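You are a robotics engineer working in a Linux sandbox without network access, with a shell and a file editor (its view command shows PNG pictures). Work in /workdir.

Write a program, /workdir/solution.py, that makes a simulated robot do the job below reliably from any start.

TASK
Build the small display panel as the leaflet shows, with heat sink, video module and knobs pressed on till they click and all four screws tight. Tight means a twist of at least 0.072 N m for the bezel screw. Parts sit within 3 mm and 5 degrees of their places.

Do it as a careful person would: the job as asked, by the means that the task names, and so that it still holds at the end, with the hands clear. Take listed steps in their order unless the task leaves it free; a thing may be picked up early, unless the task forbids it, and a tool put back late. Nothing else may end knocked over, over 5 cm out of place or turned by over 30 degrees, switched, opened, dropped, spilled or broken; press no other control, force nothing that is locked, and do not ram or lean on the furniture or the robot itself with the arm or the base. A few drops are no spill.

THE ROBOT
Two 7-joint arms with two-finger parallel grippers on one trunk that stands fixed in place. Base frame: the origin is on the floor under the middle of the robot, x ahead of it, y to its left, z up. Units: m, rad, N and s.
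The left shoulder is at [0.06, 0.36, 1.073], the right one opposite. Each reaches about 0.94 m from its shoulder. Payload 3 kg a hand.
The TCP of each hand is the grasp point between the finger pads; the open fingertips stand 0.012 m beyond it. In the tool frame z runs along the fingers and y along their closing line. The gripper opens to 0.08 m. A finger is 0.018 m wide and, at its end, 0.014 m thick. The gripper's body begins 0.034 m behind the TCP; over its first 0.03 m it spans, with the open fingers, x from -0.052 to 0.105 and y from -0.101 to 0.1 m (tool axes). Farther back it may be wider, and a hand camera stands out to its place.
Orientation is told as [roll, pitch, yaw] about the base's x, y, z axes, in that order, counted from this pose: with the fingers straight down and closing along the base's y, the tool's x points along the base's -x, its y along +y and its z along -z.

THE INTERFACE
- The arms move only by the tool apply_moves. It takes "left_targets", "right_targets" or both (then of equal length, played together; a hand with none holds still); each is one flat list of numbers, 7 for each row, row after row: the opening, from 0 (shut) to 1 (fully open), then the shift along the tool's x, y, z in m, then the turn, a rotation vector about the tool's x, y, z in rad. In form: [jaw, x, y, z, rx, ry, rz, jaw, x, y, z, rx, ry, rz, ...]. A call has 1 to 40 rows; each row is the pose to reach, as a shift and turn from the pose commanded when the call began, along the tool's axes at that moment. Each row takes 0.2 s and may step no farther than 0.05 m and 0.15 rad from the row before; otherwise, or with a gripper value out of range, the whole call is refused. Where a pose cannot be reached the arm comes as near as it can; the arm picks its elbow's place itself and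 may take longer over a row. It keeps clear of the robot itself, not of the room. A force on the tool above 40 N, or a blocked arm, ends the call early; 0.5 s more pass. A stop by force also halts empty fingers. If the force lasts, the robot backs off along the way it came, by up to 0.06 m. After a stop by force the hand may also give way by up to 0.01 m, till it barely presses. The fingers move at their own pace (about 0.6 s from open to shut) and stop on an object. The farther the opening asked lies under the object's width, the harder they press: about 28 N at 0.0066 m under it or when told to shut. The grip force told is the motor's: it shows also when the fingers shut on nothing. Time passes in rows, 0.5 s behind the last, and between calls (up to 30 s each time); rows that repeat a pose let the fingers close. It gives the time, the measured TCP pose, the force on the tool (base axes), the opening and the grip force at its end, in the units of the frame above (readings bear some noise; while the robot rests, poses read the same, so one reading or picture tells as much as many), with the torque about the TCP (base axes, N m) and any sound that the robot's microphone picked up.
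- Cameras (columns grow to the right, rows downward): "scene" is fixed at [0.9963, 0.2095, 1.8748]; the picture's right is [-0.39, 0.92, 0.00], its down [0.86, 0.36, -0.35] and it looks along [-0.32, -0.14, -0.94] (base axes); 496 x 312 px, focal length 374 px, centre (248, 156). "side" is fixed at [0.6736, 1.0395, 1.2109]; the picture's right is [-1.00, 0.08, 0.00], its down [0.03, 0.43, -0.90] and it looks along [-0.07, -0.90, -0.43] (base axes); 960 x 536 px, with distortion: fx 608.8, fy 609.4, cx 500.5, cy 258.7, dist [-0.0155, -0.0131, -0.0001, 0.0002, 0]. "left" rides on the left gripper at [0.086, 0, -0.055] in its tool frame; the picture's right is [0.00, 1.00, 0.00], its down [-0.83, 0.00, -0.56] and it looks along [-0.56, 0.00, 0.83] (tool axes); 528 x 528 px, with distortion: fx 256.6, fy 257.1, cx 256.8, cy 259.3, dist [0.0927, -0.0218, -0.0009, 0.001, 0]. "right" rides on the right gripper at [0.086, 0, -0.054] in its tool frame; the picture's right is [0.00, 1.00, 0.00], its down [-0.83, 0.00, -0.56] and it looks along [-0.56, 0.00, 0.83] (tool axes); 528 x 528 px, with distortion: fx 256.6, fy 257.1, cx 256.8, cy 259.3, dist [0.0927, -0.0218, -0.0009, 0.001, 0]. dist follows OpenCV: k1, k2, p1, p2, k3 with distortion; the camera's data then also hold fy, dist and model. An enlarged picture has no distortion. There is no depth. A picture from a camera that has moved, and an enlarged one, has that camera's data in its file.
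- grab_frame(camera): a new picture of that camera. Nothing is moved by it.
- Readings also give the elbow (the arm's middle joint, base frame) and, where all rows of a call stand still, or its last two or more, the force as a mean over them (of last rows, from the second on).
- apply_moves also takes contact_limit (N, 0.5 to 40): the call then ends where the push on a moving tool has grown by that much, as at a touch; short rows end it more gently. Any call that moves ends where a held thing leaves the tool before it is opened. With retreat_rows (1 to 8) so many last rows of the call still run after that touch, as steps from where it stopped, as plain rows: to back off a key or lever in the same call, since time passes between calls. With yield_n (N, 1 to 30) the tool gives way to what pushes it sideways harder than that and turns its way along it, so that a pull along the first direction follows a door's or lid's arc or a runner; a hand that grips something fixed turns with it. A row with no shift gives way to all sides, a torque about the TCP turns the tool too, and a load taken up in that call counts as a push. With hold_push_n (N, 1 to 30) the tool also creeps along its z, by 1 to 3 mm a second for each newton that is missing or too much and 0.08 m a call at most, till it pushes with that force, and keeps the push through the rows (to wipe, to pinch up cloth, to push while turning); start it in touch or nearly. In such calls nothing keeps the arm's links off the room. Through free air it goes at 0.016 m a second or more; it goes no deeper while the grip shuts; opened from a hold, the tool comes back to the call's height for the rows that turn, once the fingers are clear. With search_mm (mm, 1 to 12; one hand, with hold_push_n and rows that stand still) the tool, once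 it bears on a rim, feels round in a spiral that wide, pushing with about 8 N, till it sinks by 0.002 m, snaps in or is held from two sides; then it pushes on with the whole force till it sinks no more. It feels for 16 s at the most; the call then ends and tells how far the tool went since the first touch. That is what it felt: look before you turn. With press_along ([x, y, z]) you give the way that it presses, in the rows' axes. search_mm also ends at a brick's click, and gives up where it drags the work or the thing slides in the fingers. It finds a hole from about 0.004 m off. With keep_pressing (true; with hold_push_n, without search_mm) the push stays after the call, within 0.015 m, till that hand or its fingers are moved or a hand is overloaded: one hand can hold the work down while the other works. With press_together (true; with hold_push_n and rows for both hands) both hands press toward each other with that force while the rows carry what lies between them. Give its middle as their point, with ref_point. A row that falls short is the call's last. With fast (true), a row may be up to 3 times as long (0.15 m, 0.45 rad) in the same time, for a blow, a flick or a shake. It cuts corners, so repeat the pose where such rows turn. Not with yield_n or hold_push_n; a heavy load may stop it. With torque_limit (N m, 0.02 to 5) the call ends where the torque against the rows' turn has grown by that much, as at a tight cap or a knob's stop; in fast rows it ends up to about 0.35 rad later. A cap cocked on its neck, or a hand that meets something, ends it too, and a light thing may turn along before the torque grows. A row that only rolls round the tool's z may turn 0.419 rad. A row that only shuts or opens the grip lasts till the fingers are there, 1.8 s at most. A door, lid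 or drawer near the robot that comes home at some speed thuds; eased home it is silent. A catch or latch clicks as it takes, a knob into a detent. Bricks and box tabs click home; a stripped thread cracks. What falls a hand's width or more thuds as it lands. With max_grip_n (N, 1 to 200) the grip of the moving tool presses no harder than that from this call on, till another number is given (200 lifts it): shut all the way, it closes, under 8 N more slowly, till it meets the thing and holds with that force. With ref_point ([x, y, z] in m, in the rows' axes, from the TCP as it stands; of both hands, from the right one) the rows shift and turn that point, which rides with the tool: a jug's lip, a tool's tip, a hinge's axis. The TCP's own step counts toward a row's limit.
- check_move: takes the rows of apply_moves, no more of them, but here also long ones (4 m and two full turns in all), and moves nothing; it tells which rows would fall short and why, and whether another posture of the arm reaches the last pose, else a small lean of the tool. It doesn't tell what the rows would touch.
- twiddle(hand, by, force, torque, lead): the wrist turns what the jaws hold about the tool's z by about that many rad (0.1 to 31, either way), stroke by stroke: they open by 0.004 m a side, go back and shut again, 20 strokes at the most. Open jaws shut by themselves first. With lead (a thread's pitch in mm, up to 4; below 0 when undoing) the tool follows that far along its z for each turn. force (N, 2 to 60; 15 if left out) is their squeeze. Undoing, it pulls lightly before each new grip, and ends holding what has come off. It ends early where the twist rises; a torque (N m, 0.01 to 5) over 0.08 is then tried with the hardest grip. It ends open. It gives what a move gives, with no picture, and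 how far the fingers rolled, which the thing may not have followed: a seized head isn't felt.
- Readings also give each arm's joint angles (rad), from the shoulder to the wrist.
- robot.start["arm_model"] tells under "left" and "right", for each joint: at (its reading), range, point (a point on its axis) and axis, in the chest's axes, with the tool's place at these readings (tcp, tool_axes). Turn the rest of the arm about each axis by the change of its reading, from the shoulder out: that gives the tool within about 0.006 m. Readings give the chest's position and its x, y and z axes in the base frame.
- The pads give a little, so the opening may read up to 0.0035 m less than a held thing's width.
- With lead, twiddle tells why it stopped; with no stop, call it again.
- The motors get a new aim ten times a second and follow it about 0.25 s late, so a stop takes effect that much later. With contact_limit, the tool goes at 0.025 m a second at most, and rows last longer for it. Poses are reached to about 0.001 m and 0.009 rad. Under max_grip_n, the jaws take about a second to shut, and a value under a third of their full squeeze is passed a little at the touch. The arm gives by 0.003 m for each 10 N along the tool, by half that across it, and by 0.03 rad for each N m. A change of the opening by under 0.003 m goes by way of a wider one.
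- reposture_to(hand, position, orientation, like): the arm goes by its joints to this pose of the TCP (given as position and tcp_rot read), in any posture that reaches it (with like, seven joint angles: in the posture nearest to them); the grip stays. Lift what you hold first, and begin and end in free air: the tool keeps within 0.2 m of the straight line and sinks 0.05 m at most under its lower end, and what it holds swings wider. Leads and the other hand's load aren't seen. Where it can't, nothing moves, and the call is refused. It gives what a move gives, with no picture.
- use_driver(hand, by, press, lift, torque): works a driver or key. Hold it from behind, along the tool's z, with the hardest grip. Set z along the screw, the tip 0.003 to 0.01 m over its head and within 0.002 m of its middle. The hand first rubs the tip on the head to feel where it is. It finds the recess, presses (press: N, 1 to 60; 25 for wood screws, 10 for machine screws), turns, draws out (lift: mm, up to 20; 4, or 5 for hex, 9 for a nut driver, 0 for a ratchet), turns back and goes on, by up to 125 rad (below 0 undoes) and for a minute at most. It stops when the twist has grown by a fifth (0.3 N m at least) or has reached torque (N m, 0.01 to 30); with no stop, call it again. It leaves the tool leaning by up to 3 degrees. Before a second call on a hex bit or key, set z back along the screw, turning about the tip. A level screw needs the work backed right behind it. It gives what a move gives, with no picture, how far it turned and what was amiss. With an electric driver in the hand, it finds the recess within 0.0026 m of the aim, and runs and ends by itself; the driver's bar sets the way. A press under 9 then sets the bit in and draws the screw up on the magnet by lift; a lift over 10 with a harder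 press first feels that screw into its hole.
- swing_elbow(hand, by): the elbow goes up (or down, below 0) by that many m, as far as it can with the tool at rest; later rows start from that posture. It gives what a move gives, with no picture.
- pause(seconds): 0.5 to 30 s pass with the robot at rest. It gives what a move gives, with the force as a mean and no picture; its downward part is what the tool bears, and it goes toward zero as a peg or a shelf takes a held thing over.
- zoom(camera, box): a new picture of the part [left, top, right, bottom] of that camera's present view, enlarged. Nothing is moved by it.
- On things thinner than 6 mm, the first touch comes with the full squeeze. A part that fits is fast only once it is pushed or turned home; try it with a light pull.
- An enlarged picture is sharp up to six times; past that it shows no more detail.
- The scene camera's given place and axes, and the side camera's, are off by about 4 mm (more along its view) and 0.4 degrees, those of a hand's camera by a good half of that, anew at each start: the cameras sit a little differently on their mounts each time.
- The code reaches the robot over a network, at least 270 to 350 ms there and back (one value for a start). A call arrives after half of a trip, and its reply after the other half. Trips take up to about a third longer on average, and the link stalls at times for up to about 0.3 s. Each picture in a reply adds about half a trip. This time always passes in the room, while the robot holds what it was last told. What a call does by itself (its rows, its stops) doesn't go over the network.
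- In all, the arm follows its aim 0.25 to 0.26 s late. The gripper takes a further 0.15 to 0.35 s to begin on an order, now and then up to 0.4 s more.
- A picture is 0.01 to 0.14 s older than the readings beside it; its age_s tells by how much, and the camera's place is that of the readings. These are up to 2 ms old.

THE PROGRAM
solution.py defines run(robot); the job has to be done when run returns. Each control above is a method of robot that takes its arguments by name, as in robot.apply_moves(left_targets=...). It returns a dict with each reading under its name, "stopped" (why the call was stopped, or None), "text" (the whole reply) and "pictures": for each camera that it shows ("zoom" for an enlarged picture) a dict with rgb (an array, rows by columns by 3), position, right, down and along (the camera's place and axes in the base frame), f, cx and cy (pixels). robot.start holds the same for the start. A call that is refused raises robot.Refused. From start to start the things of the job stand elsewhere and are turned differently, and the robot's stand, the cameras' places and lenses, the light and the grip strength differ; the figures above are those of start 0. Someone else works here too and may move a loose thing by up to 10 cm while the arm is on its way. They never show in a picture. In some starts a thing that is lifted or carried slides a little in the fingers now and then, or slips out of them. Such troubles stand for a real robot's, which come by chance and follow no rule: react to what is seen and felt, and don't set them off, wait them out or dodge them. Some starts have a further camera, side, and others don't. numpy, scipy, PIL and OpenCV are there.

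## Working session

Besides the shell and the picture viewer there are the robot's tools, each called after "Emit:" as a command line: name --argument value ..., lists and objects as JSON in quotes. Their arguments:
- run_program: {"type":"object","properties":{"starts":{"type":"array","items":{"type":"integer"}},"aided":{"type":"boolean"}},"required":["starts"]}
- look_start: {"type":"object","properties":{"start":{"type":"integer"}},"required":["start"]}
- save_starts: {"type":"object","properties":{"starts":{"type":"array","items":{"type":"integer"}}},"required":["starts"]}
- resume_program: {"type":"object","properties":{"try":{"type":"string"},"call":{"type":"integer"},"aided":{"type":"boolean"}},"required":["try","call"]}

Start 0 reads:
time_s: 0.0
left_position: [0.5829, 0.2852, 1.0698]
left_tcp_rot: [0.0, 0.0, 0.0]
left_ft_force: [0.1, -0.4, 0.1]
left_moment: [-0.04, 0.0, -0.01]
left_gripper_width: 0.0798
left_grip_force: 0.1
left_joint angles: [0.094, -0.054, 0.047, 2.138, 0.003, 1.059, 0.141]
left_elbow: [0.1214, 0.3492, 1.3921]
right_position: [0.5011, -0.1621, 1.0926]
right_tcp_rot: [0.0, 0.0, 0.0]
right_ft_force: [0.4, 0.3, 0.6]
right_moment: [0.0, 0.04, 0.04]
right_gripper_width: 0.0802
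right_grip_force: 0.1
right_joint angles: [0.3, -0.209, 0.115, 2.248, 0.026, 1.103, 0.4]
right_elbow: [0.0713, -0.345, 1.3985]
chest position: [0.0001, 0.0001, 1.0732]
chest axes: [[1.0, 0.0004, 0.0], [-0.0004, 1.0, 0.0], [0.0, 0.0, 1.0]]
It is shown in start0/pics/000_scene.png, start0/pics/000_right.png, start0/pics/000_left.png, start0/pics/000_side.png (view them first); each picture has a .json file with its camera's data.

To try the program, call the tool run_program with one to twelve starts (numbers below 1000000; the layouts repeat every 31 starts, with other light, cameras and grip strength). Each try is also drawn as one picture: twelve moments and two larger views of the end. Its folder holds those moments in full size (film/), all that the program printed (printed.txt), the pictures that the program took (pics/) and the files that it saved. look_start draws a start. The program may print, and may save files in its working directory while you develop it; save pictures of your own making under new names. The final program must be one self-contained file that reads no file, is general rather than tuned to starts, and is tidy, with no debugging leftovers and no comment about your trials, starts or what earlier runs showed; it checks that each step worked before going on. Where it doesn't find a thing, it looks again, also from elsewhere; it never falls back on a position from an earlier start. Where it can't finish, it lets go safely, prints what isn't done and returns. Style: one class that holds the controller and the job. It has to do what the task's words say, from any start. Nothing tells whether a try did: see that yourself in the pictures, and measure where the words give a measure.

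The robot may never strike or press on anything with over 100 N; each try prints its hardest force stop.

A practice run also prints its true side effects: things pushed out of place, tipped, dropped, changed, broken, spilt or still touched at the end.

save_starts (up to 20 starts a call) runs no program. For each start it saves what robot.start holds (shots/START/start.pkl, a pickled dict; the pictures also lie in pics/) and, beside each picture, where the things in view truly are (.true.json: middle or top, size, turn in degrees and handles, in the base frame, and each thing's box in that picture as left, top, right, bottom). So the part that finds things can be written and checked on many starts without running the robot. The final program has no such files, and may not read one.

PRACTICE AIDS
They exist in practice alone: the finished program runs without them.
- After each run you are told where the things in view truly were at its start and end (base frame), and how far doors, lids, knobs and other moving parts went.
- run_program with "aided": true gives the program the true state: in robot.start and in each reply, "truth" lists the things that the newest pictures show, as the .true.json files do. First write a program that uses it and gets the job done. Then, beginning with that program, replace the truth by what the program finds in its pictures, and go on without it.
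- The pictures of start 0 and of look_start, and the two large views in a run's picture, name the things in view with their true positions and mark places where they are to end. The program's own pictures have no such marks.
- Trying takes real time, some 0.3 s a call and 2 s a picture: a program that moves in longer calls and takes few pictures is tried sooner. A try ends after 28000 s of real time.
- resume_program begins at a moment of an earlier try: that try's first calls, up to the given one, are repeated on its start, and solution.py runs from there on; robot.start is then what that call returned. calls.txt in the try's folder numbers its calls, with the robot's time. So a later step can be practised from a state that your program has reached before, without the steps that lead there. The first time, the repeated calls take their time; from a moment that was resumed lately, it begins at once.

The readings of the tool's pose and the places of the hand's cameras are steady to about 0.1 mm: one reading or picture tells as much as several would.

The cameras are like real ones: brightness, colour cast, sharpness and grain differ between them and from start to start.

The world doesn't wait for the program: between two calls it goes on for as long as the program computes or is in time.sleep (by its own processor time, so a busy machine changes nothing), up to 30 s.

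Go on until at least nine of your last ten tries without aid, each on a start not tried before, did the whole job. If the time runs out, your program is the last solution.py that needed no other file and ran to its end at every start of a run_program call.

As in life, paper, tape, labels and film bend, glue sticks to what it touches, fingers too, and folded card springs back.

```bash
cd /workdir; ls -laR . | head -50; cat start0/pics/*.json; nproc; free -g; python3 -c "import cv2, scipy, numpy, sys; print(cv2.__version__, scipy.__version__, numpy.__version__, sys.version)"
```

```text
.:
total 16
drwxr-xr-x  4 agent agent 4096 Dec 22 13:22 .
drwxr-xr-x 22 root  root  4096 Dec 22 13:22 ..
drwxr-xr-x  2 agent agent 4096 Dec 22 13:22 pics
drwxr-xr-x  3 agent agent 4096 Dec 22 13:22 start0

./pics:
total 8
drwxr-xr-x 2 agent agent 4096 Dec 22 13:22 .
drwxr-xr-x 4 agent agent 4096 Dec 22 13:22 ..

./start0:
total 12
drwxr-xr-x 3 agent agent 4096 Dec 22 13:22 .
drwxr-xr-x 4 agent agent 4096 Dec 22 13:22 ..
drwxr-xr-x 2 agent agent 4096 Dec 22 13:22 pics

./start0/pics:
total 1600
drwxr-xr-x 2 agent agent   4096 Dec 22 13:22 .
drwxr-xr-x 3 agent agent   4096 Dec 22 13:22 ..
-rw-r--r-- 1 agent agent    274 Jan  1  1970 000_left.json
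-rw-r--r-- 1 agent agent 351258 Jan  1  1970 000_left.png
-rw-r--r-- 1 agent agent    268 Jan  1  1970 000_right.json
-rw-r--r-- 1 agent agent 354613 Jan  1  1970 000_right.png
-rw-r--r-- 1 agent agent    198 Jan  1  1970 000_scene.json
-rw-r--r-- 1 agent agent 266124 Jan  1  1970 000_scene.png
-rw-r--r-- 1 agent agent    277 Jan  1  1970 000_side.json
-rw-r--r-- 1 agent agent 638498 Jan  1  1970 000_side.png
{"position": [0.4976, 0.2851, 1.1237], "right": [-0.0008, 1.0, -0.0005], "down": [0.8283, 0.0008, 0.5602], "along": [0.5602, 0.0001, -0.8283], "f": 256.6, "cx": 256.8, "cy": 259.3, "fy": 257.1, "dist": [0.0927, -0.0218, -0.0009, 0.001, 0], "model": "radial", "age_s": 0.021}{"position": [0.4153, -0.162, 1.1468], "right": [-0.0009, 1.0, -0.0006], "down": [0.8285, 0.0011, 0.56], "along": [0.56, -0.0, -0.8285], "f": 256.6, "cx": 256.8, "cy": 259.3, "fy": 257.1, "dist": [0.0927, -0.0218, -0.0009, 0.001, 0], "model": "radial", "age_s": 0.029}{"position": [0.9963, 0.2095, 1.8748], "right": [-0.3893, 0.9211, 0.0], "down": [0.8619, 0.3643, -0.3527], "along": [-0.3249, -0.1373, -0.9357], "f": 373.8, "cx": 248.0, "cy": 156.0, "age_s": 0.037}{"position": [0.6736, 1.0395, 1.2109], "right": [-0.9972, 0.0752, 0.0], "down": [0.0323, 0.4284, -0.903], "along": [-0.0679, -0.9005, -0.4296], "f": 608.8, "cx": 500.5, "cy": 258.7, "fy": 609.4, "dist": [-0.0155, -0.0131, -0.0001, 0.0002, 0], "model": "radial", "age_s": 0.029}2
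               total        used        free      shared  buff/cache   available
Mem:               3           0           3           0           0           3
Swap:              0           0           0
4.12.0 1.16.1 2.3.5 3.13.15 (main, Aug  5 2026, 12:25:43) [GCC 15.3.0]
```

View /workdir/start0/pics/000_scene.png

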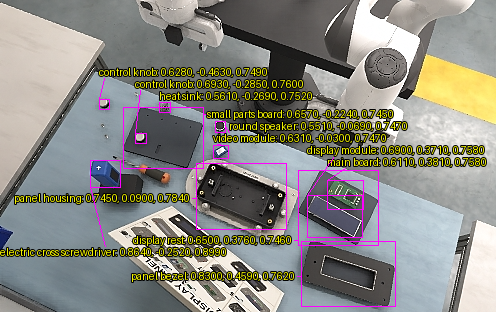

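View /workdir/start0/pics/000_right.png

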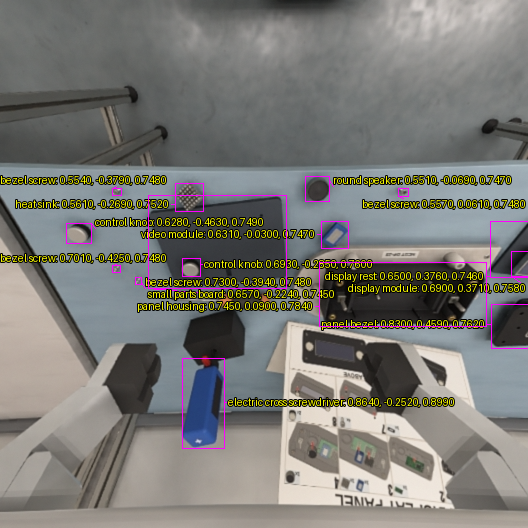

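View /workdir/start0/pics/000_left.png

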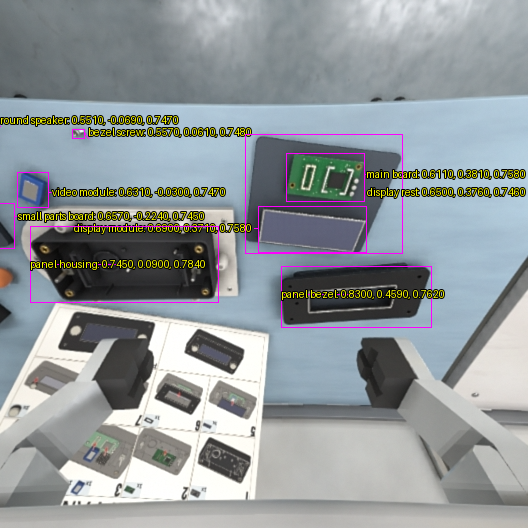

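View /workdir/start0/pics/000_side.png

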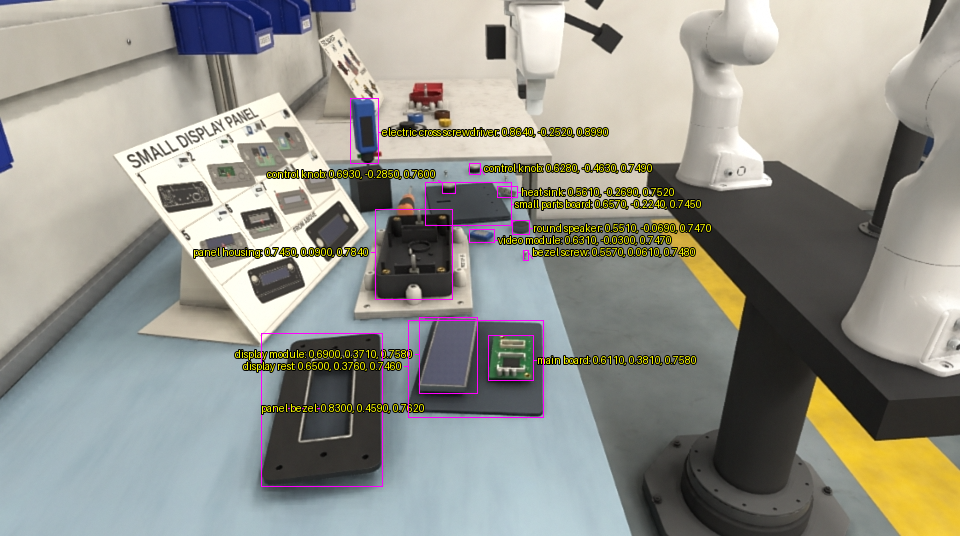

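Emit:
save_starts --starts '[0,1,2,3,4,5,6,7,8,9,10,11,12,13,14,15,16,17,18,19]'

```text
shots/0: start.pkl, pics/000_scene.true.json, pics/000_right.true.json, pics/000_left.true.json, pics/000_side.true.json
shots/1: start.pkl, pics/000_scene.true.json, pics/000_right.true.json, pics/000_left.true.json, pics/000_side.true.json
shots/2: start.pkl, pics/000_scene.true.json, pics/000_right.true.json, pics/000_left.true.json, pics/000_side.true.json
shots/3: start.pkl, pics/000_scene.true.json, pics/000_right.true.json, pics/000_left.true.json, pics/000_side.true.json
shots/4: start.pkl, pics/000_scene.true.json, pics/000_right.true.json, pics/000_left.true.json, pics/000_side.true.json
shots/5: start.pkl, pics/000_scene.true.json, pics/000_right.true.json, pics/000_left.true.json, pics/000_side.true.json
shots/6: start.pkl, pics/000_scene.true.json, pics/000_right.true.json, pics/000_left.true.json, pics/000_side.true.json
shots/7: start.pkl, pics/000_scene.true.json, pics/000_right.true.json, pics/000_left.true.json, pics/000_side.true.json
shots/8: start.pkl, pics/000_scene.true.json, pics/000_right.true.json, pics/000_left.true.json, pics/000_side.true.json
shots/9: start.pkl, pics/000_scene.true.json, pics/000_right.true.json, pics/000_left.true.json, pics/000_side.true.json
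shots/10: start.pkl, pics/000_scene.true.json, pics/000_right.true.json, pics/000_left.true.json, pics/000_side.true.json
shots/11: start.pkl, pics/000_scene.true.json, pics/000_right.true.json, pics/000_left.true.json, pics/000_side.true.json
shots/12: start.pkl, pics/000_scene.true.json, pics/000_right.true.json, pics/000_left.true.json, pics/000_side.true.json
shots/13: start.pkl, pics/000_scene.true.json, pics/000_right.true.json, pics/000_left.true.json, pics/000_side.true.json
shots/14: start.pkl, pics/000_scene.true.json, pics/000_right.true.json, pics/000_left.true.json, pics/000_side.true.json
shots/15: start.pkl, pics/000_scene.true.json, pics/000_right.true.json, pics/000_left.true.json, pics/000_side.true.json
shots/16: start.pkl, pics/000_scene.true.json, pics/000_right.true.json, pics/000_left.true.json, pics/000_side.true.json
shots/17: start.pkl, pics/000_scene.true.json, pics/000_right.true.json, pics/000_left.true.json, pics/000_side.true.json
shots/18: start.pkl, pics/000_scene.true.json, pics/000_right.true.json, pics/000_left.true.json, pics/000_side.true.json
shots/19: start.pkl, pics/000_scene.true.json, pics/000_right.true.json, pics/000_left.true.json, pics/000_side.true.json
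```

```bash
cd /workdir; ls -R shots | head -40; cat shots/0/pics/*scene.true.json
```

```text
shots:
0
1
10
11
12
13
14
15
16
17
18
19
2
3
4
5
6
7
8
9

shots/0:
pics
start.pkl

shots/0/pics:
000_left.json
000_left.png
000_left.true.json
000_right.json
000_right.png
000_right.true.json
000_scene.json
000_scene.png
000_scene.true.json
000_side.json
000_side.png
000_side.true.json

{"time_s": 0.0, "things": [{"name": "main board", "centre": [0.611, 0.381, 0.758], "size": [0.096, 0.054, 0.011], "yaw": -98.0, "tilt": 0, "foot_top_z": [0.753, 0.764], "box": [327, 180, 363, 209]}, {"name": "round speaker", "centre": [0.551, -0.069, 0.747], "size": [0.034, 0.034, 0.015], "yaw": -165.0, "tilt": 0, "foot_top_z": [0.74, 0.755], "box": [215, 121, 225, 132]}, {"name": "display module", "centre": [0.69, 0.371, 0.758], "size": [0.156, 0.056, 0.01], "yaw": -98.0, "tilt": 0, "foot_top_z": [0.753, 0.763], "box": [307, 195, 362, 237]}, {"name": "panel bezel", "centre": [0.83, 0.459, 0.762], "size": [0.25, 0.116, 0.007], "yaw": -84.0, "tilt": 0, "foot_top_z": [0.759, 0.766], "box": [301, 241, 395, 306]}, {"name": "heat sink", "centre": [0.561, -0.269, 0.752], "size": [0.03, 0.03, 0.013], "yaw": -49.0, "tilt": 24, "foot_top_z": [0.74, 0.764], "box": [159, 102, 170, 112]}, {"name": "video module", "centre": [0.631, -0.03, 0.747], "size": [0.026, 0.04, 0.014], "yaw": -123.0, "tilt": 0, "foot_top_z": [0.74, 0.754], "box": [213, 145, 228, 158]}, {"name": "bezel screw", "centre": [0.701, -0.425, 0.748], "size": [0.009, 0.009, 0.016], "yaw": -65.0, "tilt": 0, "foot_top_z": [0.74, 0.756]}, {"name": "bezel screw", "centre": [0.557, 0.061, 0.748], "size": [0.009, 0.009, 0.016], "yaw": 27.0, "tilt": 0, "foot_top_z": [0.74, 0.756]}, {"name": "bezel screw", "centre": [0.73, -0.394, 0.748], "size": [0.009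, 0.009, 0.016], "yaw": -153.0, "tilt": 0, "foot_top_z": [0.74, 0.756]}, {"name": "bezel screw", "centre": [0.554, -0.379, 0.748], "size": [0.009, 0.009, 0.016], "yaw": 143.0, "tilt": 0, "foot_top_z": [0.74, 0.756]}, {"name": "control knob", "centre": [0.693, -0.285, 0.76], "size": [0.03, 0.03, 0.018], "yaw": 97.0, "tilt": 0, "foot_top_z": [0.751, 0.769], "box": [135, 133, 146, 143]}, {"name": "control knob", "centre": [0.628, -0.463, 0.749], "size": [0.03, 0.03, 0.018], "yaw": -59.0, "tilt": 0, "foot_top_z": [0.74, 0.758], "box": [99, 99, 109, 109]}, {"name": "display rest", "centre": [0.65, 0.376, 0.746], "size": [0.2, 0.16, 0.013], "yaw": -98.0, "tilt": 0, "foot_top_z": [0.74, 0.753], "box": [298, 170, 378, 245]}, {"name": "small parts board", "centre": [0.657, -0.224, 0.745], "size": [0.22, 0.16, 0.011], "yaw": -83.0, "tilt": 0, "foot_top_z": [0.74, 0.751], "box": [123, 107, 203, 168]}, {"name": "panel housing", "centre": [0.745, 0.09, 0.784], "size": [0.25, 0.116, 0.06], "yaw": -90.0, "tilt": 0, "foot_top_z": [0.754, 0.814], "box": [196, 163, 286, 229]}, {"name": "electric cross screwdriver", "centre": [0.864, -0.252, 0.899], "size": [0.042, 0.042, 0.134], "yaw": -71.0, "tilt": 0, "foot_top_z": [0.832, 0.966], "box": [90, 160, 120, 187]}]}
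```

```bash
cd /workdir; cat > solution.py <<'EOF'
import numpy as np
def run(robot):
    s=robot.start
    print({k:(v if k not in('pictures','text','truth') else None) for k,v in s.items()})
    print(s.get('truth'))
    r=robot.zoom(camera='side',box=[100,80,400,350])
    print(r['text'])
    print({k:(v if k not in('rgb',) else v.shape) for k,v in r['pictures']['zoom'].items()})
    r=robot.zoom(camera='left',box=[0,290,270,528])
    r=robot.zoom(camera='left',box=[20,190,240,320])
    r=robot.zoom(camera='left',box=[240,130,420,260])
    r=robot.zoom(camera='right',box=[150,280,300,460])
    # left hand back and up a bit, tilt to look at the leaflet
    rows=[]
    for i in range(1,9):
        rows+= [1, -0.10*i/8, -0.17*i/8, 0.0, 0,0,0]
    r=robot.apply_moves(left_targets=rows)
    print(r['text'])
    print(list(r.keys()), list(r['pictures'].keys()))
    rows=[]
    for i in range(1,9):
        rows+= [1, 0,0,0, 0,-0.3*i/8,0]
    r=robot.apply_moves(left_targets=rows)
    print(r['text'])
    r=robot.grab_frame(camera='left')
    print(r['text'])
    print(r.get('truth'))
    for box in ([100,100,300,300],[230,100,430,300],[100,230,300,430],[230,230,430,430]):
        robot.zoom(camera='left',box=box)
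    r=robot.check_move(left_targets=[1,0,0,0.1,0,0,0,1,-0.5,0,0,0,0,0])
    print(r)
EOF
python3 -c "
import pickle
d=pickle.load(open('shots/0/start.pkl','rb'))
for k,v in d.items():
    if k!='pictures': print(k,':',v)
"
```

```text
stopped : None
text : time_s: 0.0
left_position: [0.5829, 0.2852, 1.0698]
left_tcp_rot: [0.0, 0.0, 0.0]
left_ft_force: [0.1, -0.4, 0.1]
left_moment: [-0.04, 0.0, -0.01]
left_gripper_width: 0.0798
left_grip_force: 0.1
left_joint angles: [0.094, -0.054, 0.047, 2.138, 0.003, 1.059, 0.141]
left_elbow: [0.1214, 0.3492, 1.3921]
right_position: [0.5011, -0.1621, 1.0926]
right_tcp_rot: [0.0, 0.0, 0.0]
right_ft_force: [0.4, 0.3, 0.6]
right_moment: [0.0, 0.04, 0.04]
right_gripper_width: 0.0802
right_grip_force: 0.1
right_joint angles: [0.3, -0.209, 0.115, 2.248, 0.026, 1.103, 0.4]
right_elbow: [0.0713, -0.345, 1.3985]
chest position: [0.0001, 0.0001, 1.0732]
chest axes: [[1.0, 0.0004, 0.0], [-0.0004, 1.0, 0.0], [0.0, 0.0, 1.0]]
time_s : 0.0
left_position : [0.5829, 0.2852, 1.0698]
left_tcp_rot : [0.0, 0.0, 0.0]
left_ft_force : [0.1, -0.4, 0.1]
left_moment : [-0.04, 0.0, -0.01]
left_gripper_width : 0.0798
left_grip_force : 0.1
left_joint angles : [0.094, -0.054, 0.047, 2.138, 0.003, 1.059, 0.141]
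left_elbow : [0.1214, 0.3492, 1.3921]
right_position : [0.5011, -0.1621, 1.0926]
right_tcp_rot : [0.0, 0.0, 0.0]
right_ft_force : [0.4, 0.3, 0.6]
right_moment : [0.0, 0.04, 0.04]
right_gripper_width : 0.0802
right_grip_force : 0.1
right_joint angles : [0.3, -0.209, 0.115, 2.248, 0.026, 1.103, 0.4]
right_elbow : [0.0713, -0.345, 1.3985]
chest position : [0.0001, 0.0001, 1.0732]
chest axes : [[1.0, 0.0004, 0.0], [-0.0004, 1.0, 0.0], [0.0, 0.0, 1.0]]
arm_model : {'left': {'at': [0.09372, -0.0548, 0.048, 2.13733, 0.00297, 1.05907, 0.14067], 'range': [[-2.86234, 2.86234], [-1.72788, 1.72788], [-2.86234, 2.86234], [0.10472, 3.03687], [-2.86234, 2.86234], [-0.57596, 3.12414], [-3.64774, 2.07694]], 'point': [[0.06, 0.36, 0.0], [0.06, 0.36, 0.0], [0.0428, 0.3616, 0.3155], [0.1243, 0.35, 0.32], [0.4958, 0.2973, 0.2039], [0.4958, 0.2973, 0.2039], [0.5829, 0.285, 0.0969]], 'axis': [[0.0, 0.0, -1.0], [0.0937, 0.9956, 0.0], [0.0545, -0.0051, -0.9985], [0.1412, 0.99, 0.0026], [-0.8633, 0.1218, 0.4898], [0.1398, 0.9902, 0.0], [0.0, 0.0, 1.0]], 'slides': [False, False, False, False, False, False, False], 'tcp': [0.5829, 0.285, -0.0031], 'tool_axes': [[-1.0, -0.0004, 0.0], [-0.0004, 1.0, 0.0], [0.0, 0.0, -1.0]]}, 'right': {'at': [0.30037, -0.20926, 0.11467, 2.24729, 0.0267, 1.10235, 0.40003], 'range': [[-2.86234, 2.86234], [-1.72788, 1.72788], [-2.86234, 2.86234], [0.10472, 3.03687], [-2.86234, 2.86234], [-0.57596, 3.12414], [-3.64774, 2.07694]], 'point': [[0.06, -0.36, 0.0], [0.06, -0.36, 0.0], [-0.0027, -0.3794, 0.3091], [0.0711, -0.3467, 0.3261], [0.42, -0.1966, 0.2264], [0.42, -0.1966, 0.2264], [0.5011, -0.1622, 0.1194]], 'axis': [[0.0, 0.0, 1.0], [-0.2959, 0.9552, 0.0], [-0.1984, -0.0615, 0.9782], [-0.4008, 0.9159, -0.0238], [0.8217, 0.3479, -0.4515], [-0.3898, 0.9209, 0.0001], [0.0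, 0.0001, -1.0]], 'slides': [False, False, False, False, False, False, False], 'tcp': [0.5011, -0.1622, 0.0194], 'tool_axes': [[-1.0, -0.0004, 0.0], [-0.0004, 1.0, 0.0001], [0.0, 0.0001, -1.0]]}}
```

Emit:
run_program --starts '[0]' --aided true

```text
start 0: the program ran to its end; ended at 12 s after 13 calls; force stops 0; side effects: none; picture: runs/002_start0/film.png
truly, at the start (base frame, m): main board middle [0.611, 0.381, 0.758], turned -98.0 degrees; round speaker middle [0.551, -0.069, 0.747], turned -165.0 degrees; display module middle [0.69, 0.371, 0.758], turned -98.0 degrees; panel bezel middle [0.83, 0.459, 0.762], turned -84.0 degrees; heat sink middle [0.561, -0.269, 0.752], turned -49.0 degrees; video module middle [0.631, -0.03, 0.747], turned -123.0 degrees; bezel screw middle [0.701, -0.425, 0.748], turned -65.0 degrees; bezel screw middle [0.557, 0.061, 0.748], turned 27.0 degrees; bezel screw middle [0.73, -0.394, 0.748], turned -153.0 degrees; bezel screw middle [0.554, -0.379, 0.748], turned 143.0 degrees; control knob middle [0.693, -0.285, 0.76], turned 97.0 degrees; control knob middle [0.628, -0.463, 0.749], turned -59.0 degrees; display rest middle [0.65, 0.376, 0.746], turned -98.0 degrees; small parts board middle [0.657, -0.224, 0.745], turned -83.0 degrees; panel housing middle [0.745, 0.09, 0.784], turned -90.0 degrees; electric cross screwdriver middle [0.864, -0.252, 0.899], turned -71.0 degrees
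truly, at the end (base frame, m): main board middle [0.611, 0.381, 0.758], turned -98.0 degrees; round speaker middle [0.551, -0.069, 0.747], turned -165.0 degrees; display module middle [0.69, 0.371, 0.758], turned -98.0 degrees; panel bezel middle [0.83, 0.459, 0.762], turned -84.0 degrees; heat sink middle [0.561, -0.269, 0.752], turned -49.0 degrees; video module middle [0.631, -0.03, 0.747], turned -123.0 degrees; bezel screw middle [0.701, -0.425, 0.748], turned -65.0 degrees; bezel screw middle [0.557, 0.061, 0.748], turned 27.0 degrees; bezel screw middle [0.73, -0.394, 0.748], turned -153.0 degrees; bezel screw middle [0.554, -0.379, 0.748], turned 143.0 degrees; control knob middle [0.693, -0.285, 0.76], turned 97.0 degrees; control knob middle [0.628, -0.463, 0.749], turned -59.0 degrees; panel housing middle [0.745, 0.09, 0.784], turned -90.0 degrees; small parts board middle [0.657, -0.224, 0.745], turned -83.0 degrees; leaflet middle [0.995, 0.086, 0.873], turned -104.0 degrees; electric cross screwdriver middle [0.864, -0.252, 0.899], turned -71.0 degrees
from here)', 'left hand would fall short': 'row 2 (row 2: the arm is stretched; short by 0.334 m and 0.0 rad; no clear posture reaches the last pose from here)', 'truth': [{'name': 'main board', 'centre': [0.611, 0.381, 0.758], 'size': [0.096, 0.054, 0.011], 'yaw': -98.0, 'tilt': 0, 'foot_top_z': [0.753, 0.764]}, {'name': 'round speaker', 'centre': [0.551, -0.069, 0.747], 'size': [0.034, 0.034, 0.015], 'yaw': -165.0, 'tilt': 0, 'foot_top_z': [0.74, 0.755]}, {'name': 'display module', 'centre': [0.69, 0.371, 0.758], 'size': [0.156, 0.056, 0.01], 'yaw': -98.0, 'tilt': 0, 'foot_top_z': [0.753, 0.763]}, {'name': 'panel bezel', 'centre': [0.83, 0.459, 0.762], 'size': [0.25, 0.116, 0.007], 'yaw': -84.0, 'tilt':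 0, 'foot_top_z': [0.759, 0.766]}, {'name': 'heat sink', 'centre': [0.561, -0.269, 0.752], 'size': [0.03, 0.03, 0.013], 'yaw': -49.0, 'tilt': 24, 'foot_top_z': [0.74, 0.764]}, {'name': 'video module', 'centre': [0.631, -0.03, 0.747], 'size': [0.026, 0.04, 0.014], 'yaw': -123.0, 'tilt': 0, 'foot_top_z': [0.74, 0.754]}, {'name': 'bezel screw', 'centre': [0.701, -0.425, 0.748], 'size': [0.009, 0.009, 0.016], 'yaw': -65.0, 'tilt': 0, 'foot_top_z': [0.74, 0.756]}, {'name': 'bezel screw', 'centre': [0.557, 0.061, 0.748], 'size': [0.009, 0.009, 0.016], 'yaw': 27.0, 'tilt': 0, 'foot_top_z': [0.74, 0.756]}, {'name': 'bezel screw', 'centre': [0.73, -0.394, 0.748], 'size': [0.009, 0.009, 0.016], 'yaw': -153.0, 'tilt': 0, 'foot_top_z': [0.74, 0.756]}, {'name': 'bezel screw', 'centre': [0.554, -0.379, 0.748], 'size': [0.009, 0.009, 0.016], 'yaw': 143.0, 'tilt': 0, 'foot_top_z': [0.74, 0.756]}, {'name': 'control knob', 'centre': [0.693, -0.285, 0.76], 'size': [0.03, 0.03, 0.018], 'yaw': 97.0, 'tilt': 0, 'foot_top_z': [0.751, 0.769]}, {'name': 'control knob', 'centre': [0.628, -0.463, 0.749], 'size': [0.03, 0.03, 0.018], 'yaw': -59.0, 'tilt': 0, 'foot_top_z': [0.74, 0.758]}, {'name': 'panel housing', 'centre': [0.745, 0.09, 0.784], 'size': [0.25, 0.116, 0.06], 'yaw': -90.0, 'tilt': 0, 'foot_top_z': [0.754, 0.814]}, {'name': 'small parts board', 'centre': [0.657, -0.224, 0.745], 'size': [0.22, 0.16, 0.011], 'yaw': -83.0, 'tilt': 0, 'foot_top_z': [0.74, 0.751]}, {'name': 'leaflet', 'centre': [0.995, 0.086, 0.873], 'size': [0.42, 0.193, 0.265], 'yaw': -104.0, 'tilt': 0, 'foot_top_z': [0.74, 1.005]}, {'name': 'electric cross screwdriver', 'centre': [0.864, -0.252, 0.899], 'size': [0.042, 0.042, 0.134], 'yaw': -71.0, 'tilt': 0, 'foot_top_z': [0.832, 0.966]}], 'pictures': {}}
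```

```bash
cd /workdir; ls -R runs/002_start0; cat runs/002_start0/calls.txt; cut -c1-900 runs/002_start0/printed.txt
```

```text
runs/002_start0:
calls.txt
film
film.png
pics
printed.txt
solution.py

runs/002_start0/film:
00_0s.png
01_0s.png
02_5s.png
03_5s.png
04_5s.png
05_5s.png
06_11s.png
07_11s.png
08_11s.png
09_11s.png
10_12s.png
11_12s.png

runs/002_start0/pics:
000_left.json
000_left.png
000_right.json
000_right.png
000_scene.json
000_scene.png
000_side.json
000_side.png
001_zoom.json
001_zoom.png
002_zoom.json
002_zoom.png
003_zoom.json
003_zoom.png
004_zoom.json
004_zoom.png
005_zoom.json
005_zoom.png
009_left.json
009_left.png
010_zoom.json
010_zoom.png
011_zoom.json
011_zoom.png
012_zoom.json
012_zoom.png
013_zoom.json
013_zoom.png
1 0.2 s zoom
2 0.9 s zoom
3 1.4 s zoom
4 2.1 s zoom
5 2.6 s zoom
6 5.4 s apply_moves
7 7.9 s apply_moves
8 8.3 s grab_frame
9 9.0 s zoom
10 9.6 s zoom
11 10.2 s zoom
12 10.8 s zoom
13 11.4 s check_move
{'stopped': None, 'text': None, 'time_s': 0.0, 'left_position': [0.5829, 0.2852, 1.0698], 'left_tcp_rot': [0.0, 0.0, 0.0], 'left_ft_force': [0.1, -0.4, 0.1], 'left_moment': [-0.04, 0.0, -0.01], 'left_gripper_width': 0.0798, 'left_grip_force': 0.1, 'left_joint angles': [0.094, -0.054, 0.047, 2.138, 0.003, 1.059, 0.141], 'left_elbow': [0.1214, 0.3492, 1.3921], 'right_position': [0.5011, -0.1621, 1.0926], 'right_tcp_rot': [0.0, 0.0, 0.0], 'right_ft_force': [0.4, 0.3, 0.6], 'right_moment': [0.0, 0.04, 0.04], 'right_gripper_width': 0.0802, 'right_grip_force': 0.1, 'right_joint angles': [0.3, -0.209, 0.115, 2.248, 0.026, 1.103, 0.4], 'right_elbow': [0.0713, -0.345, 1.3985], 'chest position': [0.0001, 0.0001, 1.0732], 'chest axes': [[1.0, 0.0004, 0.0], [-0.0004, 1.0, 0.0], [0.0, 0.0, 1.0]], 'truth': None, 'pictures': None, 'arm_model': {'left':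 {'at': [0.09372, -0.0548, 0.048, 2.13733, 0.00297,
[{'name': 'main board', 'centre': [0.611, 0.381, 0.758], 'size': [0.096, 0.054, 0.011], 'yaw': -98.0, 'tilt': 0, 'foot_top_z': [0.753, 0.764]}, {'name': 'round speaker', 'centre': [0.551, -0.069, 0.747], 'size': [0.034, 0.034, 0.015], 'yaw': -165.0, 'tilt': 0, 'foot_top_z': [0.74, 0.755]}, {'name': 'display module', 'centre': [0.69, 0.371, 0.758], 'size': [0.156, 0.056, 0.01], 'yaw': -98.0, 'tilt': 0, 'foot_top_z': [0.753, 0.763]}, {'name': 'panel bezel', 'centre': [0.83, 0.459, 0.762], 'size': [0.25, 0.116, 0.007], 'yaw': -84.0, 'tilt': 0, 'foot_top_z': [0.759, 0.766]}, {'name': 'heat sink', 'centre': [0.561, -0.269, 0.752], 'size': [0.03, 0.03, 0.013], 'yaw': -49.0, 'tilt': 24, 'foot_top_z': [0.74, 0.764]}, {'name': 'video module', 'centre': [0.631, -0.03, 0.747], 'size': [0.026, 0.04, 0.014], 'yaw': -123.0, 'tilt': 0, 'foot_top_z': [0.74, 0.754]}, {'name': 'bezel screw', 'centre': [0.
1.97 times; it has an f, cx and cy of its own
{'position': array([0.6736, 1.0395, 1.2109]), 'right': array([-0.9972,  0.0752,  0.    ]), 'down': array([ 0.0323,  0.4284, -0.903 ]), 'along': array([-0.0679, -0.9005, -0.4296]), 'f': 1199.6, 'cx': 978.5, 'cy': 355.9, 'age_s': 0.035, 'rgb': (538, 960, 3)}
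time_s: 5.4
left_position: [0.6813, 0.1145, 1.0706]
left_tcp_rot: [0.002, 0.002, 0.002]
left_ft_force: [-0.6, 0.1, 0.7]
left_moment: [0.0, -0.01, 0.02]
left_gripper_width: 0.0798
left_grip_force: 0.1
left_joint angles: [0.251, 0.379, 0.15, 1.559, -0.061, 1.211, 0.414]
left_elbow: [0.2448, 0.2994, 1.3351]
right_position: [0.501, -0.1622, 1.0926]
right_tcp_rot: [0.0, 0.0, 0.002]
right_ft_force: [0.1, -0.2, 0.9]
right_moment: [0.0, -0.01, -0.03]
right_gripper_width: 0.0802
right_grip_force: 0.1
right_joint angles: [0.3, -0.209, 0.115, 2.246, 0.026, 1.103, 0.4]
right_elbow: [0.0713, -0.345, 1.3985]
left joints allow a turn about the tool's z of: [4.189, -1.745]
chest position: [-0.0001, 0.0002, 1.0732]
chest axes: [[1.0, 0.0, 0.0001], [0.0, 1.0, -0.0001], [-0.0001, 0.0001, 1.0]]
['stopped', 'text', 'time_s', 'left_position', 'left_tcp_rot', 'left_ft_force', 'left_moment', 'left_gripper_width', 'left_grip_force', 'left_joint angles', 'left_elbow', 'right_position', 'right_tcp_rot', 'right_ft_force', 'right_moment', 'right_gripper_width', 'right_grip_force', 'right_joint angles', 'right_elbow', "left joints allow a turn about the tool's z of", 'chest position', 'chest axes', 'truth', 'pictures'] []
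time_s: 7.9
left_position: [0.683, 0.1153, 1.0701]
left_tcp_rot: [-0.005, -0.299, 0.005]
left_ft_force: [0.4, 0.0, 0.0]
left_moment: [0.01, 0.0, 0.02]
left_gripper_width: 0.0798
left_grip_force: 0.1
left_joint angles: [0.279, 0.236, 0.122, 1.848, -0.195, 0.791, 0.517]
left_elbow: [0.2023, 0.3091, 1.3588]
right_position: [0.5012, -0.1623, 1.0925]
right_tcp_rot: [0.0, 0.0, 0.0]
right_ft_force: [0.0, 0.0, 0.0]
right_moment: [-0.03, -0.02, -0.02]
right_gripper_width: 0.0802
right_grip_force: 0.1
right_joint angles: [0.3, -0.209, 0.115, 2.246, 0.026, 1.103, 0.4]
right_elbow: [0.0713, -0.345, 1.3985]
left joints allow a turn about the tool's z of: [4.538, -1.571]
chest position: [0.0001, 0.0001, 1.0732]
chest axes: [[1.0, 0.0, 0.0], [0.0, 1.0, 0.0], [0.0, 0.0, 1.0]]
taken
[{'name': 'main board', 'centre': [0.611, 0.381, 0.758], 'size': [0.096, 0.054, 0.011], 'yaw': -98.0, 'tilt': 0, 'foot_top_z': [0.753, 0.764]}, {'name': 'round speaker', 'centre': [0.551, -0.069, 0.747], 'size': [0.034, 0.034, 0.015], 'yaw': -165.0, 'tilt': 0, 'foot_top_z': [0.74, 0.755]}, {'name': 'display module', 'centre': [0.69, 0.371, 0.758], 'size': [0.156, 0.056, 0.01], 'yaw': -98.0, 'tilt': 0, 'foot_top_z': [0.753, 0.763]}, {'name': 'panel bezel', 'centre': [0.83, 0.459, 0.762], 'size': [0.25, 0.116, 0.007], 'yaw': -84.0, 'tilt': 0, 'foot_top_z': [0.759, 0.766]}, {'name': 'heat sink', 'centre': [0.561, -0.269, 0.752], 'size': [0.03, 0.03, 0.013], 'yaw': -49.0, 'tilt': 24, 'foot_top_z': [0.74, 0.764]}, {'name': 'video module', 'centre': [0.631, -0.03, 0.747], 'size': [0.026, 0.04, 0.014], 'yaw': -123.0, 'tilt': 0, 'foot_top_z': [0.74, 0.754]}, {'name': 'bezel screw', 'centre': [0.
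{'stopped': None, 'text': 'left hand would fall short: row 2 (row 2: the arm is stretched; short by 0.334 m and 0.0 rad; no clear posture reaches the last pose from here)', 'left hand would fall short': 'row 2 (row 2: the arm is stretched; short by 0.334 m and 0.0 rad; no clear posture reaches the last pose from here)', 'truth': [{'name': 'main board', 'centre': [0.611, 0.381, 0.758], 'size': [0.096, 0.054, 0.011], 'yaw': -98.0, 'tilt': 0, 'foot_top_z': [0.753, 0.764]}, {'name': 'round speaker', 'centre': [0.551, -0.069, 0.747], 'size': [0.034, 0.034, 0.015], 'yaw': -165.0, 'tilt': 0, 'foot_top_z': [0.74, 0.755]}, {'name': 'display module', 'centre': [0.69, 0.371, 0.758], 'size': [0.156, 0.056, 0.01], 'yaw': -98.0, 'tilt': 0, 'foot_top_z': [0.753, 0.763]}, {'name': 'panel bezel', 'centre': [0.83, 0.459, 0.762], 'size': [0.25, 0.116, 0.007], 'yaw': -84.0, 'tilt': 0, 'foot_top_z': [0.759, 
```

View /workdir/runs/002_start0/film.png

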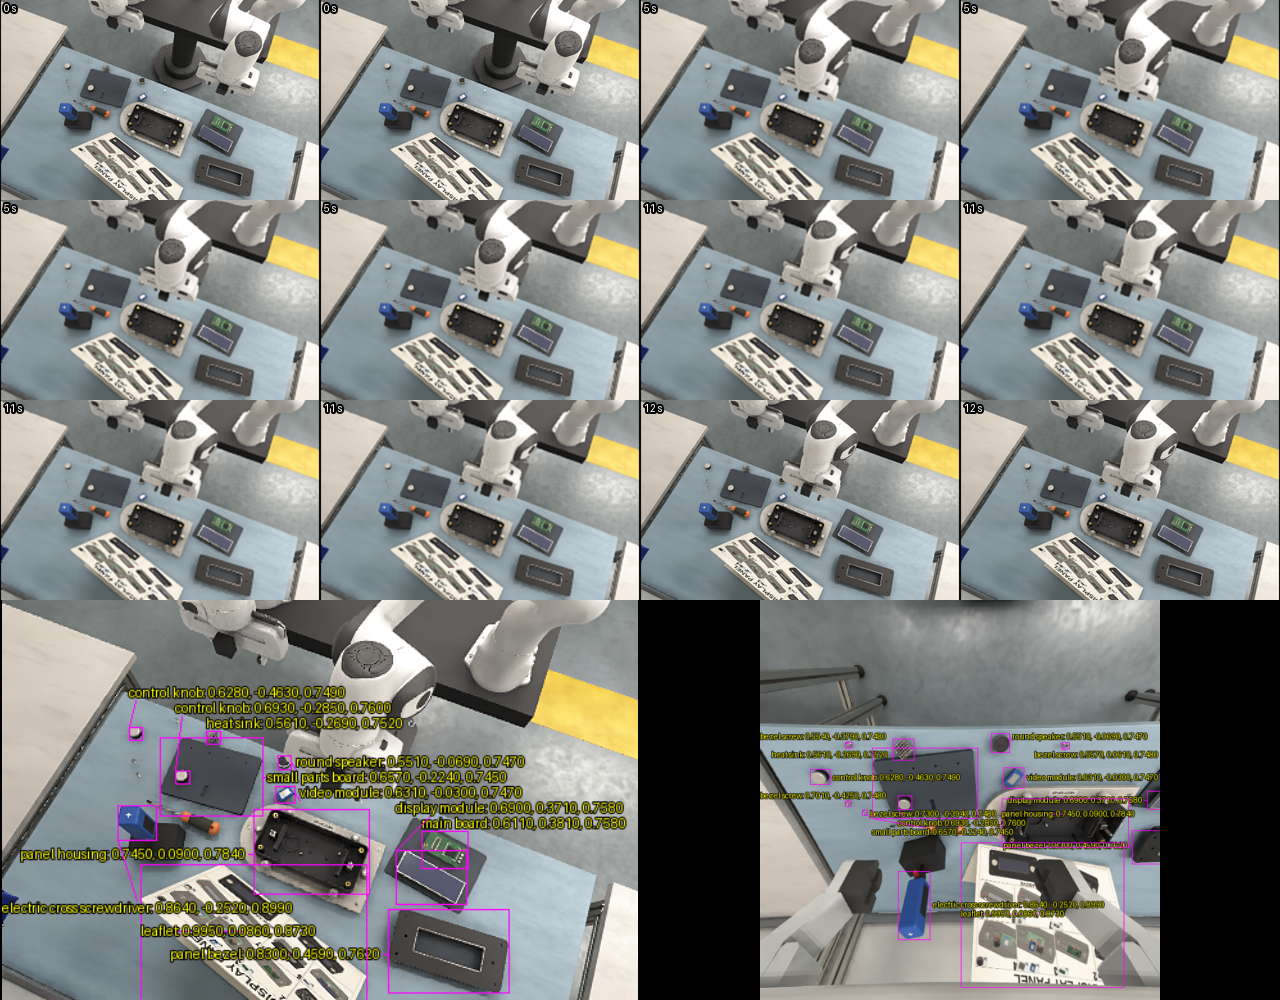

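View /workdir/runs/002_start0/pics/001_zoom.png

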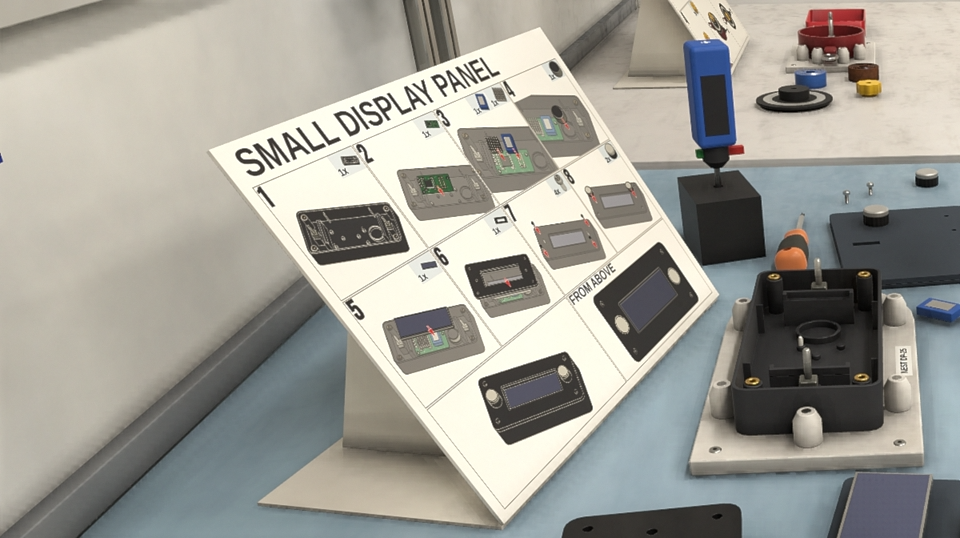

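View /workdir/runs/002_start0/pics/009_left.png

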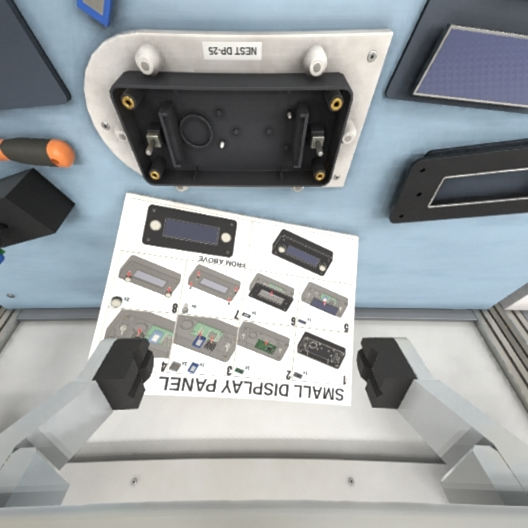

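View /workdir/runs/002_start0/pics/003_zoom.png

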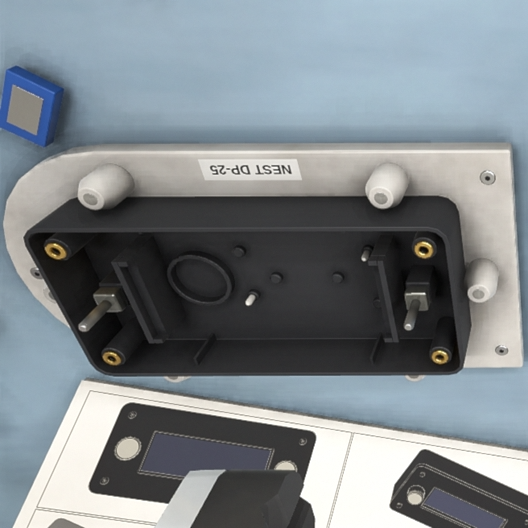

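```bash
cd /workdir; mkdir -p dev; cat > dev/base.py <<'EOF'
import numpy as np, cv2, json, pickle
from scipy.spatial.transform import Rotation as Rot
R0=np.diag([-1.,1,-1])
def ori(yaw=0,pitch=0,roll=0):
    return Rot.from_euler('xyz',[roll,pitch,yaw]).as_matrix()@R0
class B:
    def __init__(s,robot):
        s.r=robot; s.last=robot.start; s.jaw={h:min(1,robot.start[h+'_gripper_width']/0.08) for h in('left','right')}; s.n=0
        s.truth=robot.start.get('truth')
    def pose(s,h):
        return np.array(s.last[h+'_position']), Rot.from_euler('xyz',s.last[h+'_tcp_rot']).as_matrix()@R0
    def go(s,h,p,R=None,jaw=None,step=0.04,**kw):
        p0,Ra=s.pose(h)
        if R is None:R=Ra
        if jaw is not None:s.jaw[h]=jaw
        d=Ra.T@(np.array(p)-p0); w=Rot.from_matrix(Ra.T@R).as_rotvec()
        n=int(max(1,np.ceil(np.linalg.norm(d)/step),np.ceil(np.linalg.norm(w)/0.13)))
        rows=[]
        for i in range(1,n+1): rows+=[s.jaw[h],*(d*i/n),*(w*i/n)]
        s.last=s.r.apply_moves(**{h+'_targets':[float(x) for x in rows]},**kw)
        if s.last['stopped']:print('stopped',s.last['stopped'])
        return s.last
    def grab(s,c):
        return s.r.grab_frame(camera=c)['pictures'][c]
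    def proj(s,pic,P):
        P=np.atleast_2d(P)-pic['position']
        x=P@pic['right']/(P@pic['along']);y=P@pic['down']/(P@pic['along'])
        if 'dist' in pic:
            k1,k2,p1,p2,k3=pic['dist'];r2=x*x+y*y;k=1+k1*r2+k2*r2*r2+k3*r2**3
            x,y=x*k+2*p1*x*y+p2*(r2+2*x*x),y*k+p1*(r2+2*y*y)+2*p2*x*y
        return np.stack([x*pic['f']+pic['cx'],y*pic.get('fy',pic['f'])+pic['cy']],1)
    def zoomat(s,c,pic,P,size,name=None):
        u,v=s.proj(pic,P)[0]; d=(np.array(P)-pic['position'])@pic['along']; hw=size/2/d*pic['f']
        r=s.r.zoom(camera=c,box=[int(u-hw),int(v-hw),int(u+hw),int(v+hw)])
        z=r['pictures']['zoom']
        if name: s.save(z,name)
        return z
    def save(s,z,name):
        cv2.imwrite(name+'.png',z['rgb'][:,:,::-1])
        json.dump({k:(v.tolist() if hasattr(v,'tolist') else v) for k,v in z.items() if k!='rgb'},open(name+'.json','w'))
    def camto(s,h,C,R,**kw):
        return s.go(h,np.array(C)-R@np.array([0.086,0,-0.054]),R,**kw)
EOF
cat dev/base.py > solution.py; cat >> solution.py <<'EOF'
def run(robot):
    b=B(robot)
    b.go('left',[0.80,0.115,1.05],ori(-0.24,-0.6))
    pic=b.grab('left'); b.save(pic,'leaf')
    b.go('left',[0.70,0.115,1.05],ori(0,0))
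    # housing from the top
    b.camto('left',[0.745,0.09,1.05],ori(0,0.3))
    pic=b.grab('left'); b.save(pic,'hous')
    b.zoomat('left',pic,[0.745,0.09,0.8],0.28,'hous_z')
    b.zoomat('left',pic,[0.745,0.15,0.8],0.15,'hous_z1')
    b.zoomat('left',pic,[0.745,0.03,0.8],0.15,'hous_z2')
    b.go('left',[0.683,0.115,1.07],ori(0,-0.3))
    for i,(u,v) in enumerate([(322,355),(262,348),(207,342),(145,335),(325,303),(272,297),(215,287),(147,280),(303,252),(192,232)]):
        z=robot.zoom(camera='left',box=[u-44,v-44,u+44,v+44])['pictures']['zoom']; b.save(z,'step%d'%i)
    b.camto('left',[0.63,0.38,1.0],ori(0,0.3))
    pic=b.grab('left'); b.save(pic,'rest')
    b.zoomat('left',pic,[0.611,0.381,0.76],0.12,'board')
    b.zoomat('left',pic,[0.69,0.371,0.76],0.18,'disp')
    b.zoomat('left',pic,[0.83,0.459,0.76],0.28,'bezel')
    sp=robot.start['pictures']['side']
    b.zoomat('side',sp,[0.83,0.459,0.76],0.16,'bezel_s')
    b.zoomat('side',sp,[0.65,0.38,0.76],0.12,'board_s')
    b.zoomat('side',sp,[0.745,0.09,0.79],0.16,'hous_s')
    b.zoomat('side',sp,[0.864,-0.252,0.86],0.26,'drv_s')
    b.camto('right',[0.55,-0.3,0.95],ori(0,0.0))
    pic=b.grab('right'); b.save(pic,'small')
    b.zoomat('right',pic,[0.561,-0.269,0.752],0.07,'sink')
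    b.zoomat('right',pic,[0.693,-0.285,0.76],0.07,'knob')
    b.zoomat('right',pic,[0.701,-0.425,0.748],0.07,'screw')
    b.zoomat('right',pic,[0.657,-0.224,0.748],0.26,'spb')
    b.camto('right',[0.53,-0.05,0.95],ori(0,0.0))
    pic=b.grab('right'); b.save(pic,'small2')
    b.zoomat('right',pic,[0.551,-0.069,0.747],0.07,'speaker')
    b.zoomat('right',pic,[0.631,-0.03,0.747],0.07,'video')
EOF
```

```text
(no output)
```

Emit:
run_program --starts '[0]' --aided true

```text
start 0: the program ran to its end; ended at 35 s after 38 calls; force stops 0; side effects: none; picture: runs/003_start0/film.png
truly, at the start (base frame, m): main board middle [0.611, 0.381, 0.758], turned -98.0 degrees; round speaker middle [0.551, -0.069, 0.747], turned -165.0 degrees; display module middle [0.69, 0.371, 0.758], turned -98.0 degrees; panel bezel middle [0.83, 0.459, 0.762], turned -84.0 degrees; heat sink middle [0.561, -0.269, 0.752], turned -49.0 degrees; video module middle [0.631, -0.03, 0.747], turned -123.0 degrees; bezel screw middle [0.701, -0.425, 0.748], turned -65.0 degrees; bezel screw middle [0.557, 0.061, 0.748], turned 27.0 degrees; bezel screw middle [0.73, -0.394, 0.748], turned -153.0 degrees; bezel screw middle [0.554, -0.379, 0.748], turned 143.0 degrees; control knob middle [0.693, -0.285, 0.76], turned 97.0 degrees; control knob middle [0.628, -0.463, 0.749], turned -59.0 degrees; display rest middle [0.65, 0.376, 0.746], turned -98.0 degrees; small parts board middle [0.657, -0.224, 0.745], turned -83.0 degrees; panel housing middle [0.745, 0.09, 0.784], turned -90.0 degrees; electric cross screwdriver middle [0.864, -0.252, 0.899], turned -71.0 degrees
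truly, at the end (base frame, m): main board middle [0.611, 0.381, 0.758], turned -98.0 degrees; round speaker middle [0.551, -0.069, 0.747], turned -165.0 degrees; display module middle [0.69, 0.371, 0.758], turned -98.0 degrees; panel bezel middle [0.83, 0.459, 0.762], turned -84.0 degrees; heat sink middle [0.561, -0.269, 0.752], turned -49.0 degrees; video module middle [0.631, -0.03, 0.747], turned -123.0 degrees; bezel screw middle [0.557, 0.061, 0.748], turned 27.0 degrees; control knob middle [0.693, -0.285, 0.76], turned 97.0 degrees; control knob middle [0.628, -0.463, 0.749], turned -59.0 degrees; display rest middle [0.65, 0.376, 0.746], turned -98.0 degrees; panel housing middle [0.745, 0.09, 0.784], turned -90.0 degrees; small parts board middle [0.657, -0.224, 0.745], turned -83.0 degrees; bezel rest middle [0.83, 0.459, 0.749], turned -84.0 degrees; cross screwdriver middle [0.782, -0.24, 0.755], turned -90.0 degrees; electric cross screwdriver middle [0.864, -0.252, 0.899], turned -71.0 degrees; way bar (green end pushed in: it drives in; red: o middle [0.859, -0.253, 0.848], slid to 0.005 (shut -0.005, open 0.005)
truly, parts that move: way bar (green end pushed in: it drives in; red: o slides from -5 (shut) to 5 (open) mm: 5 at the start, 5 to 5 on the way, 5 at the end
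```

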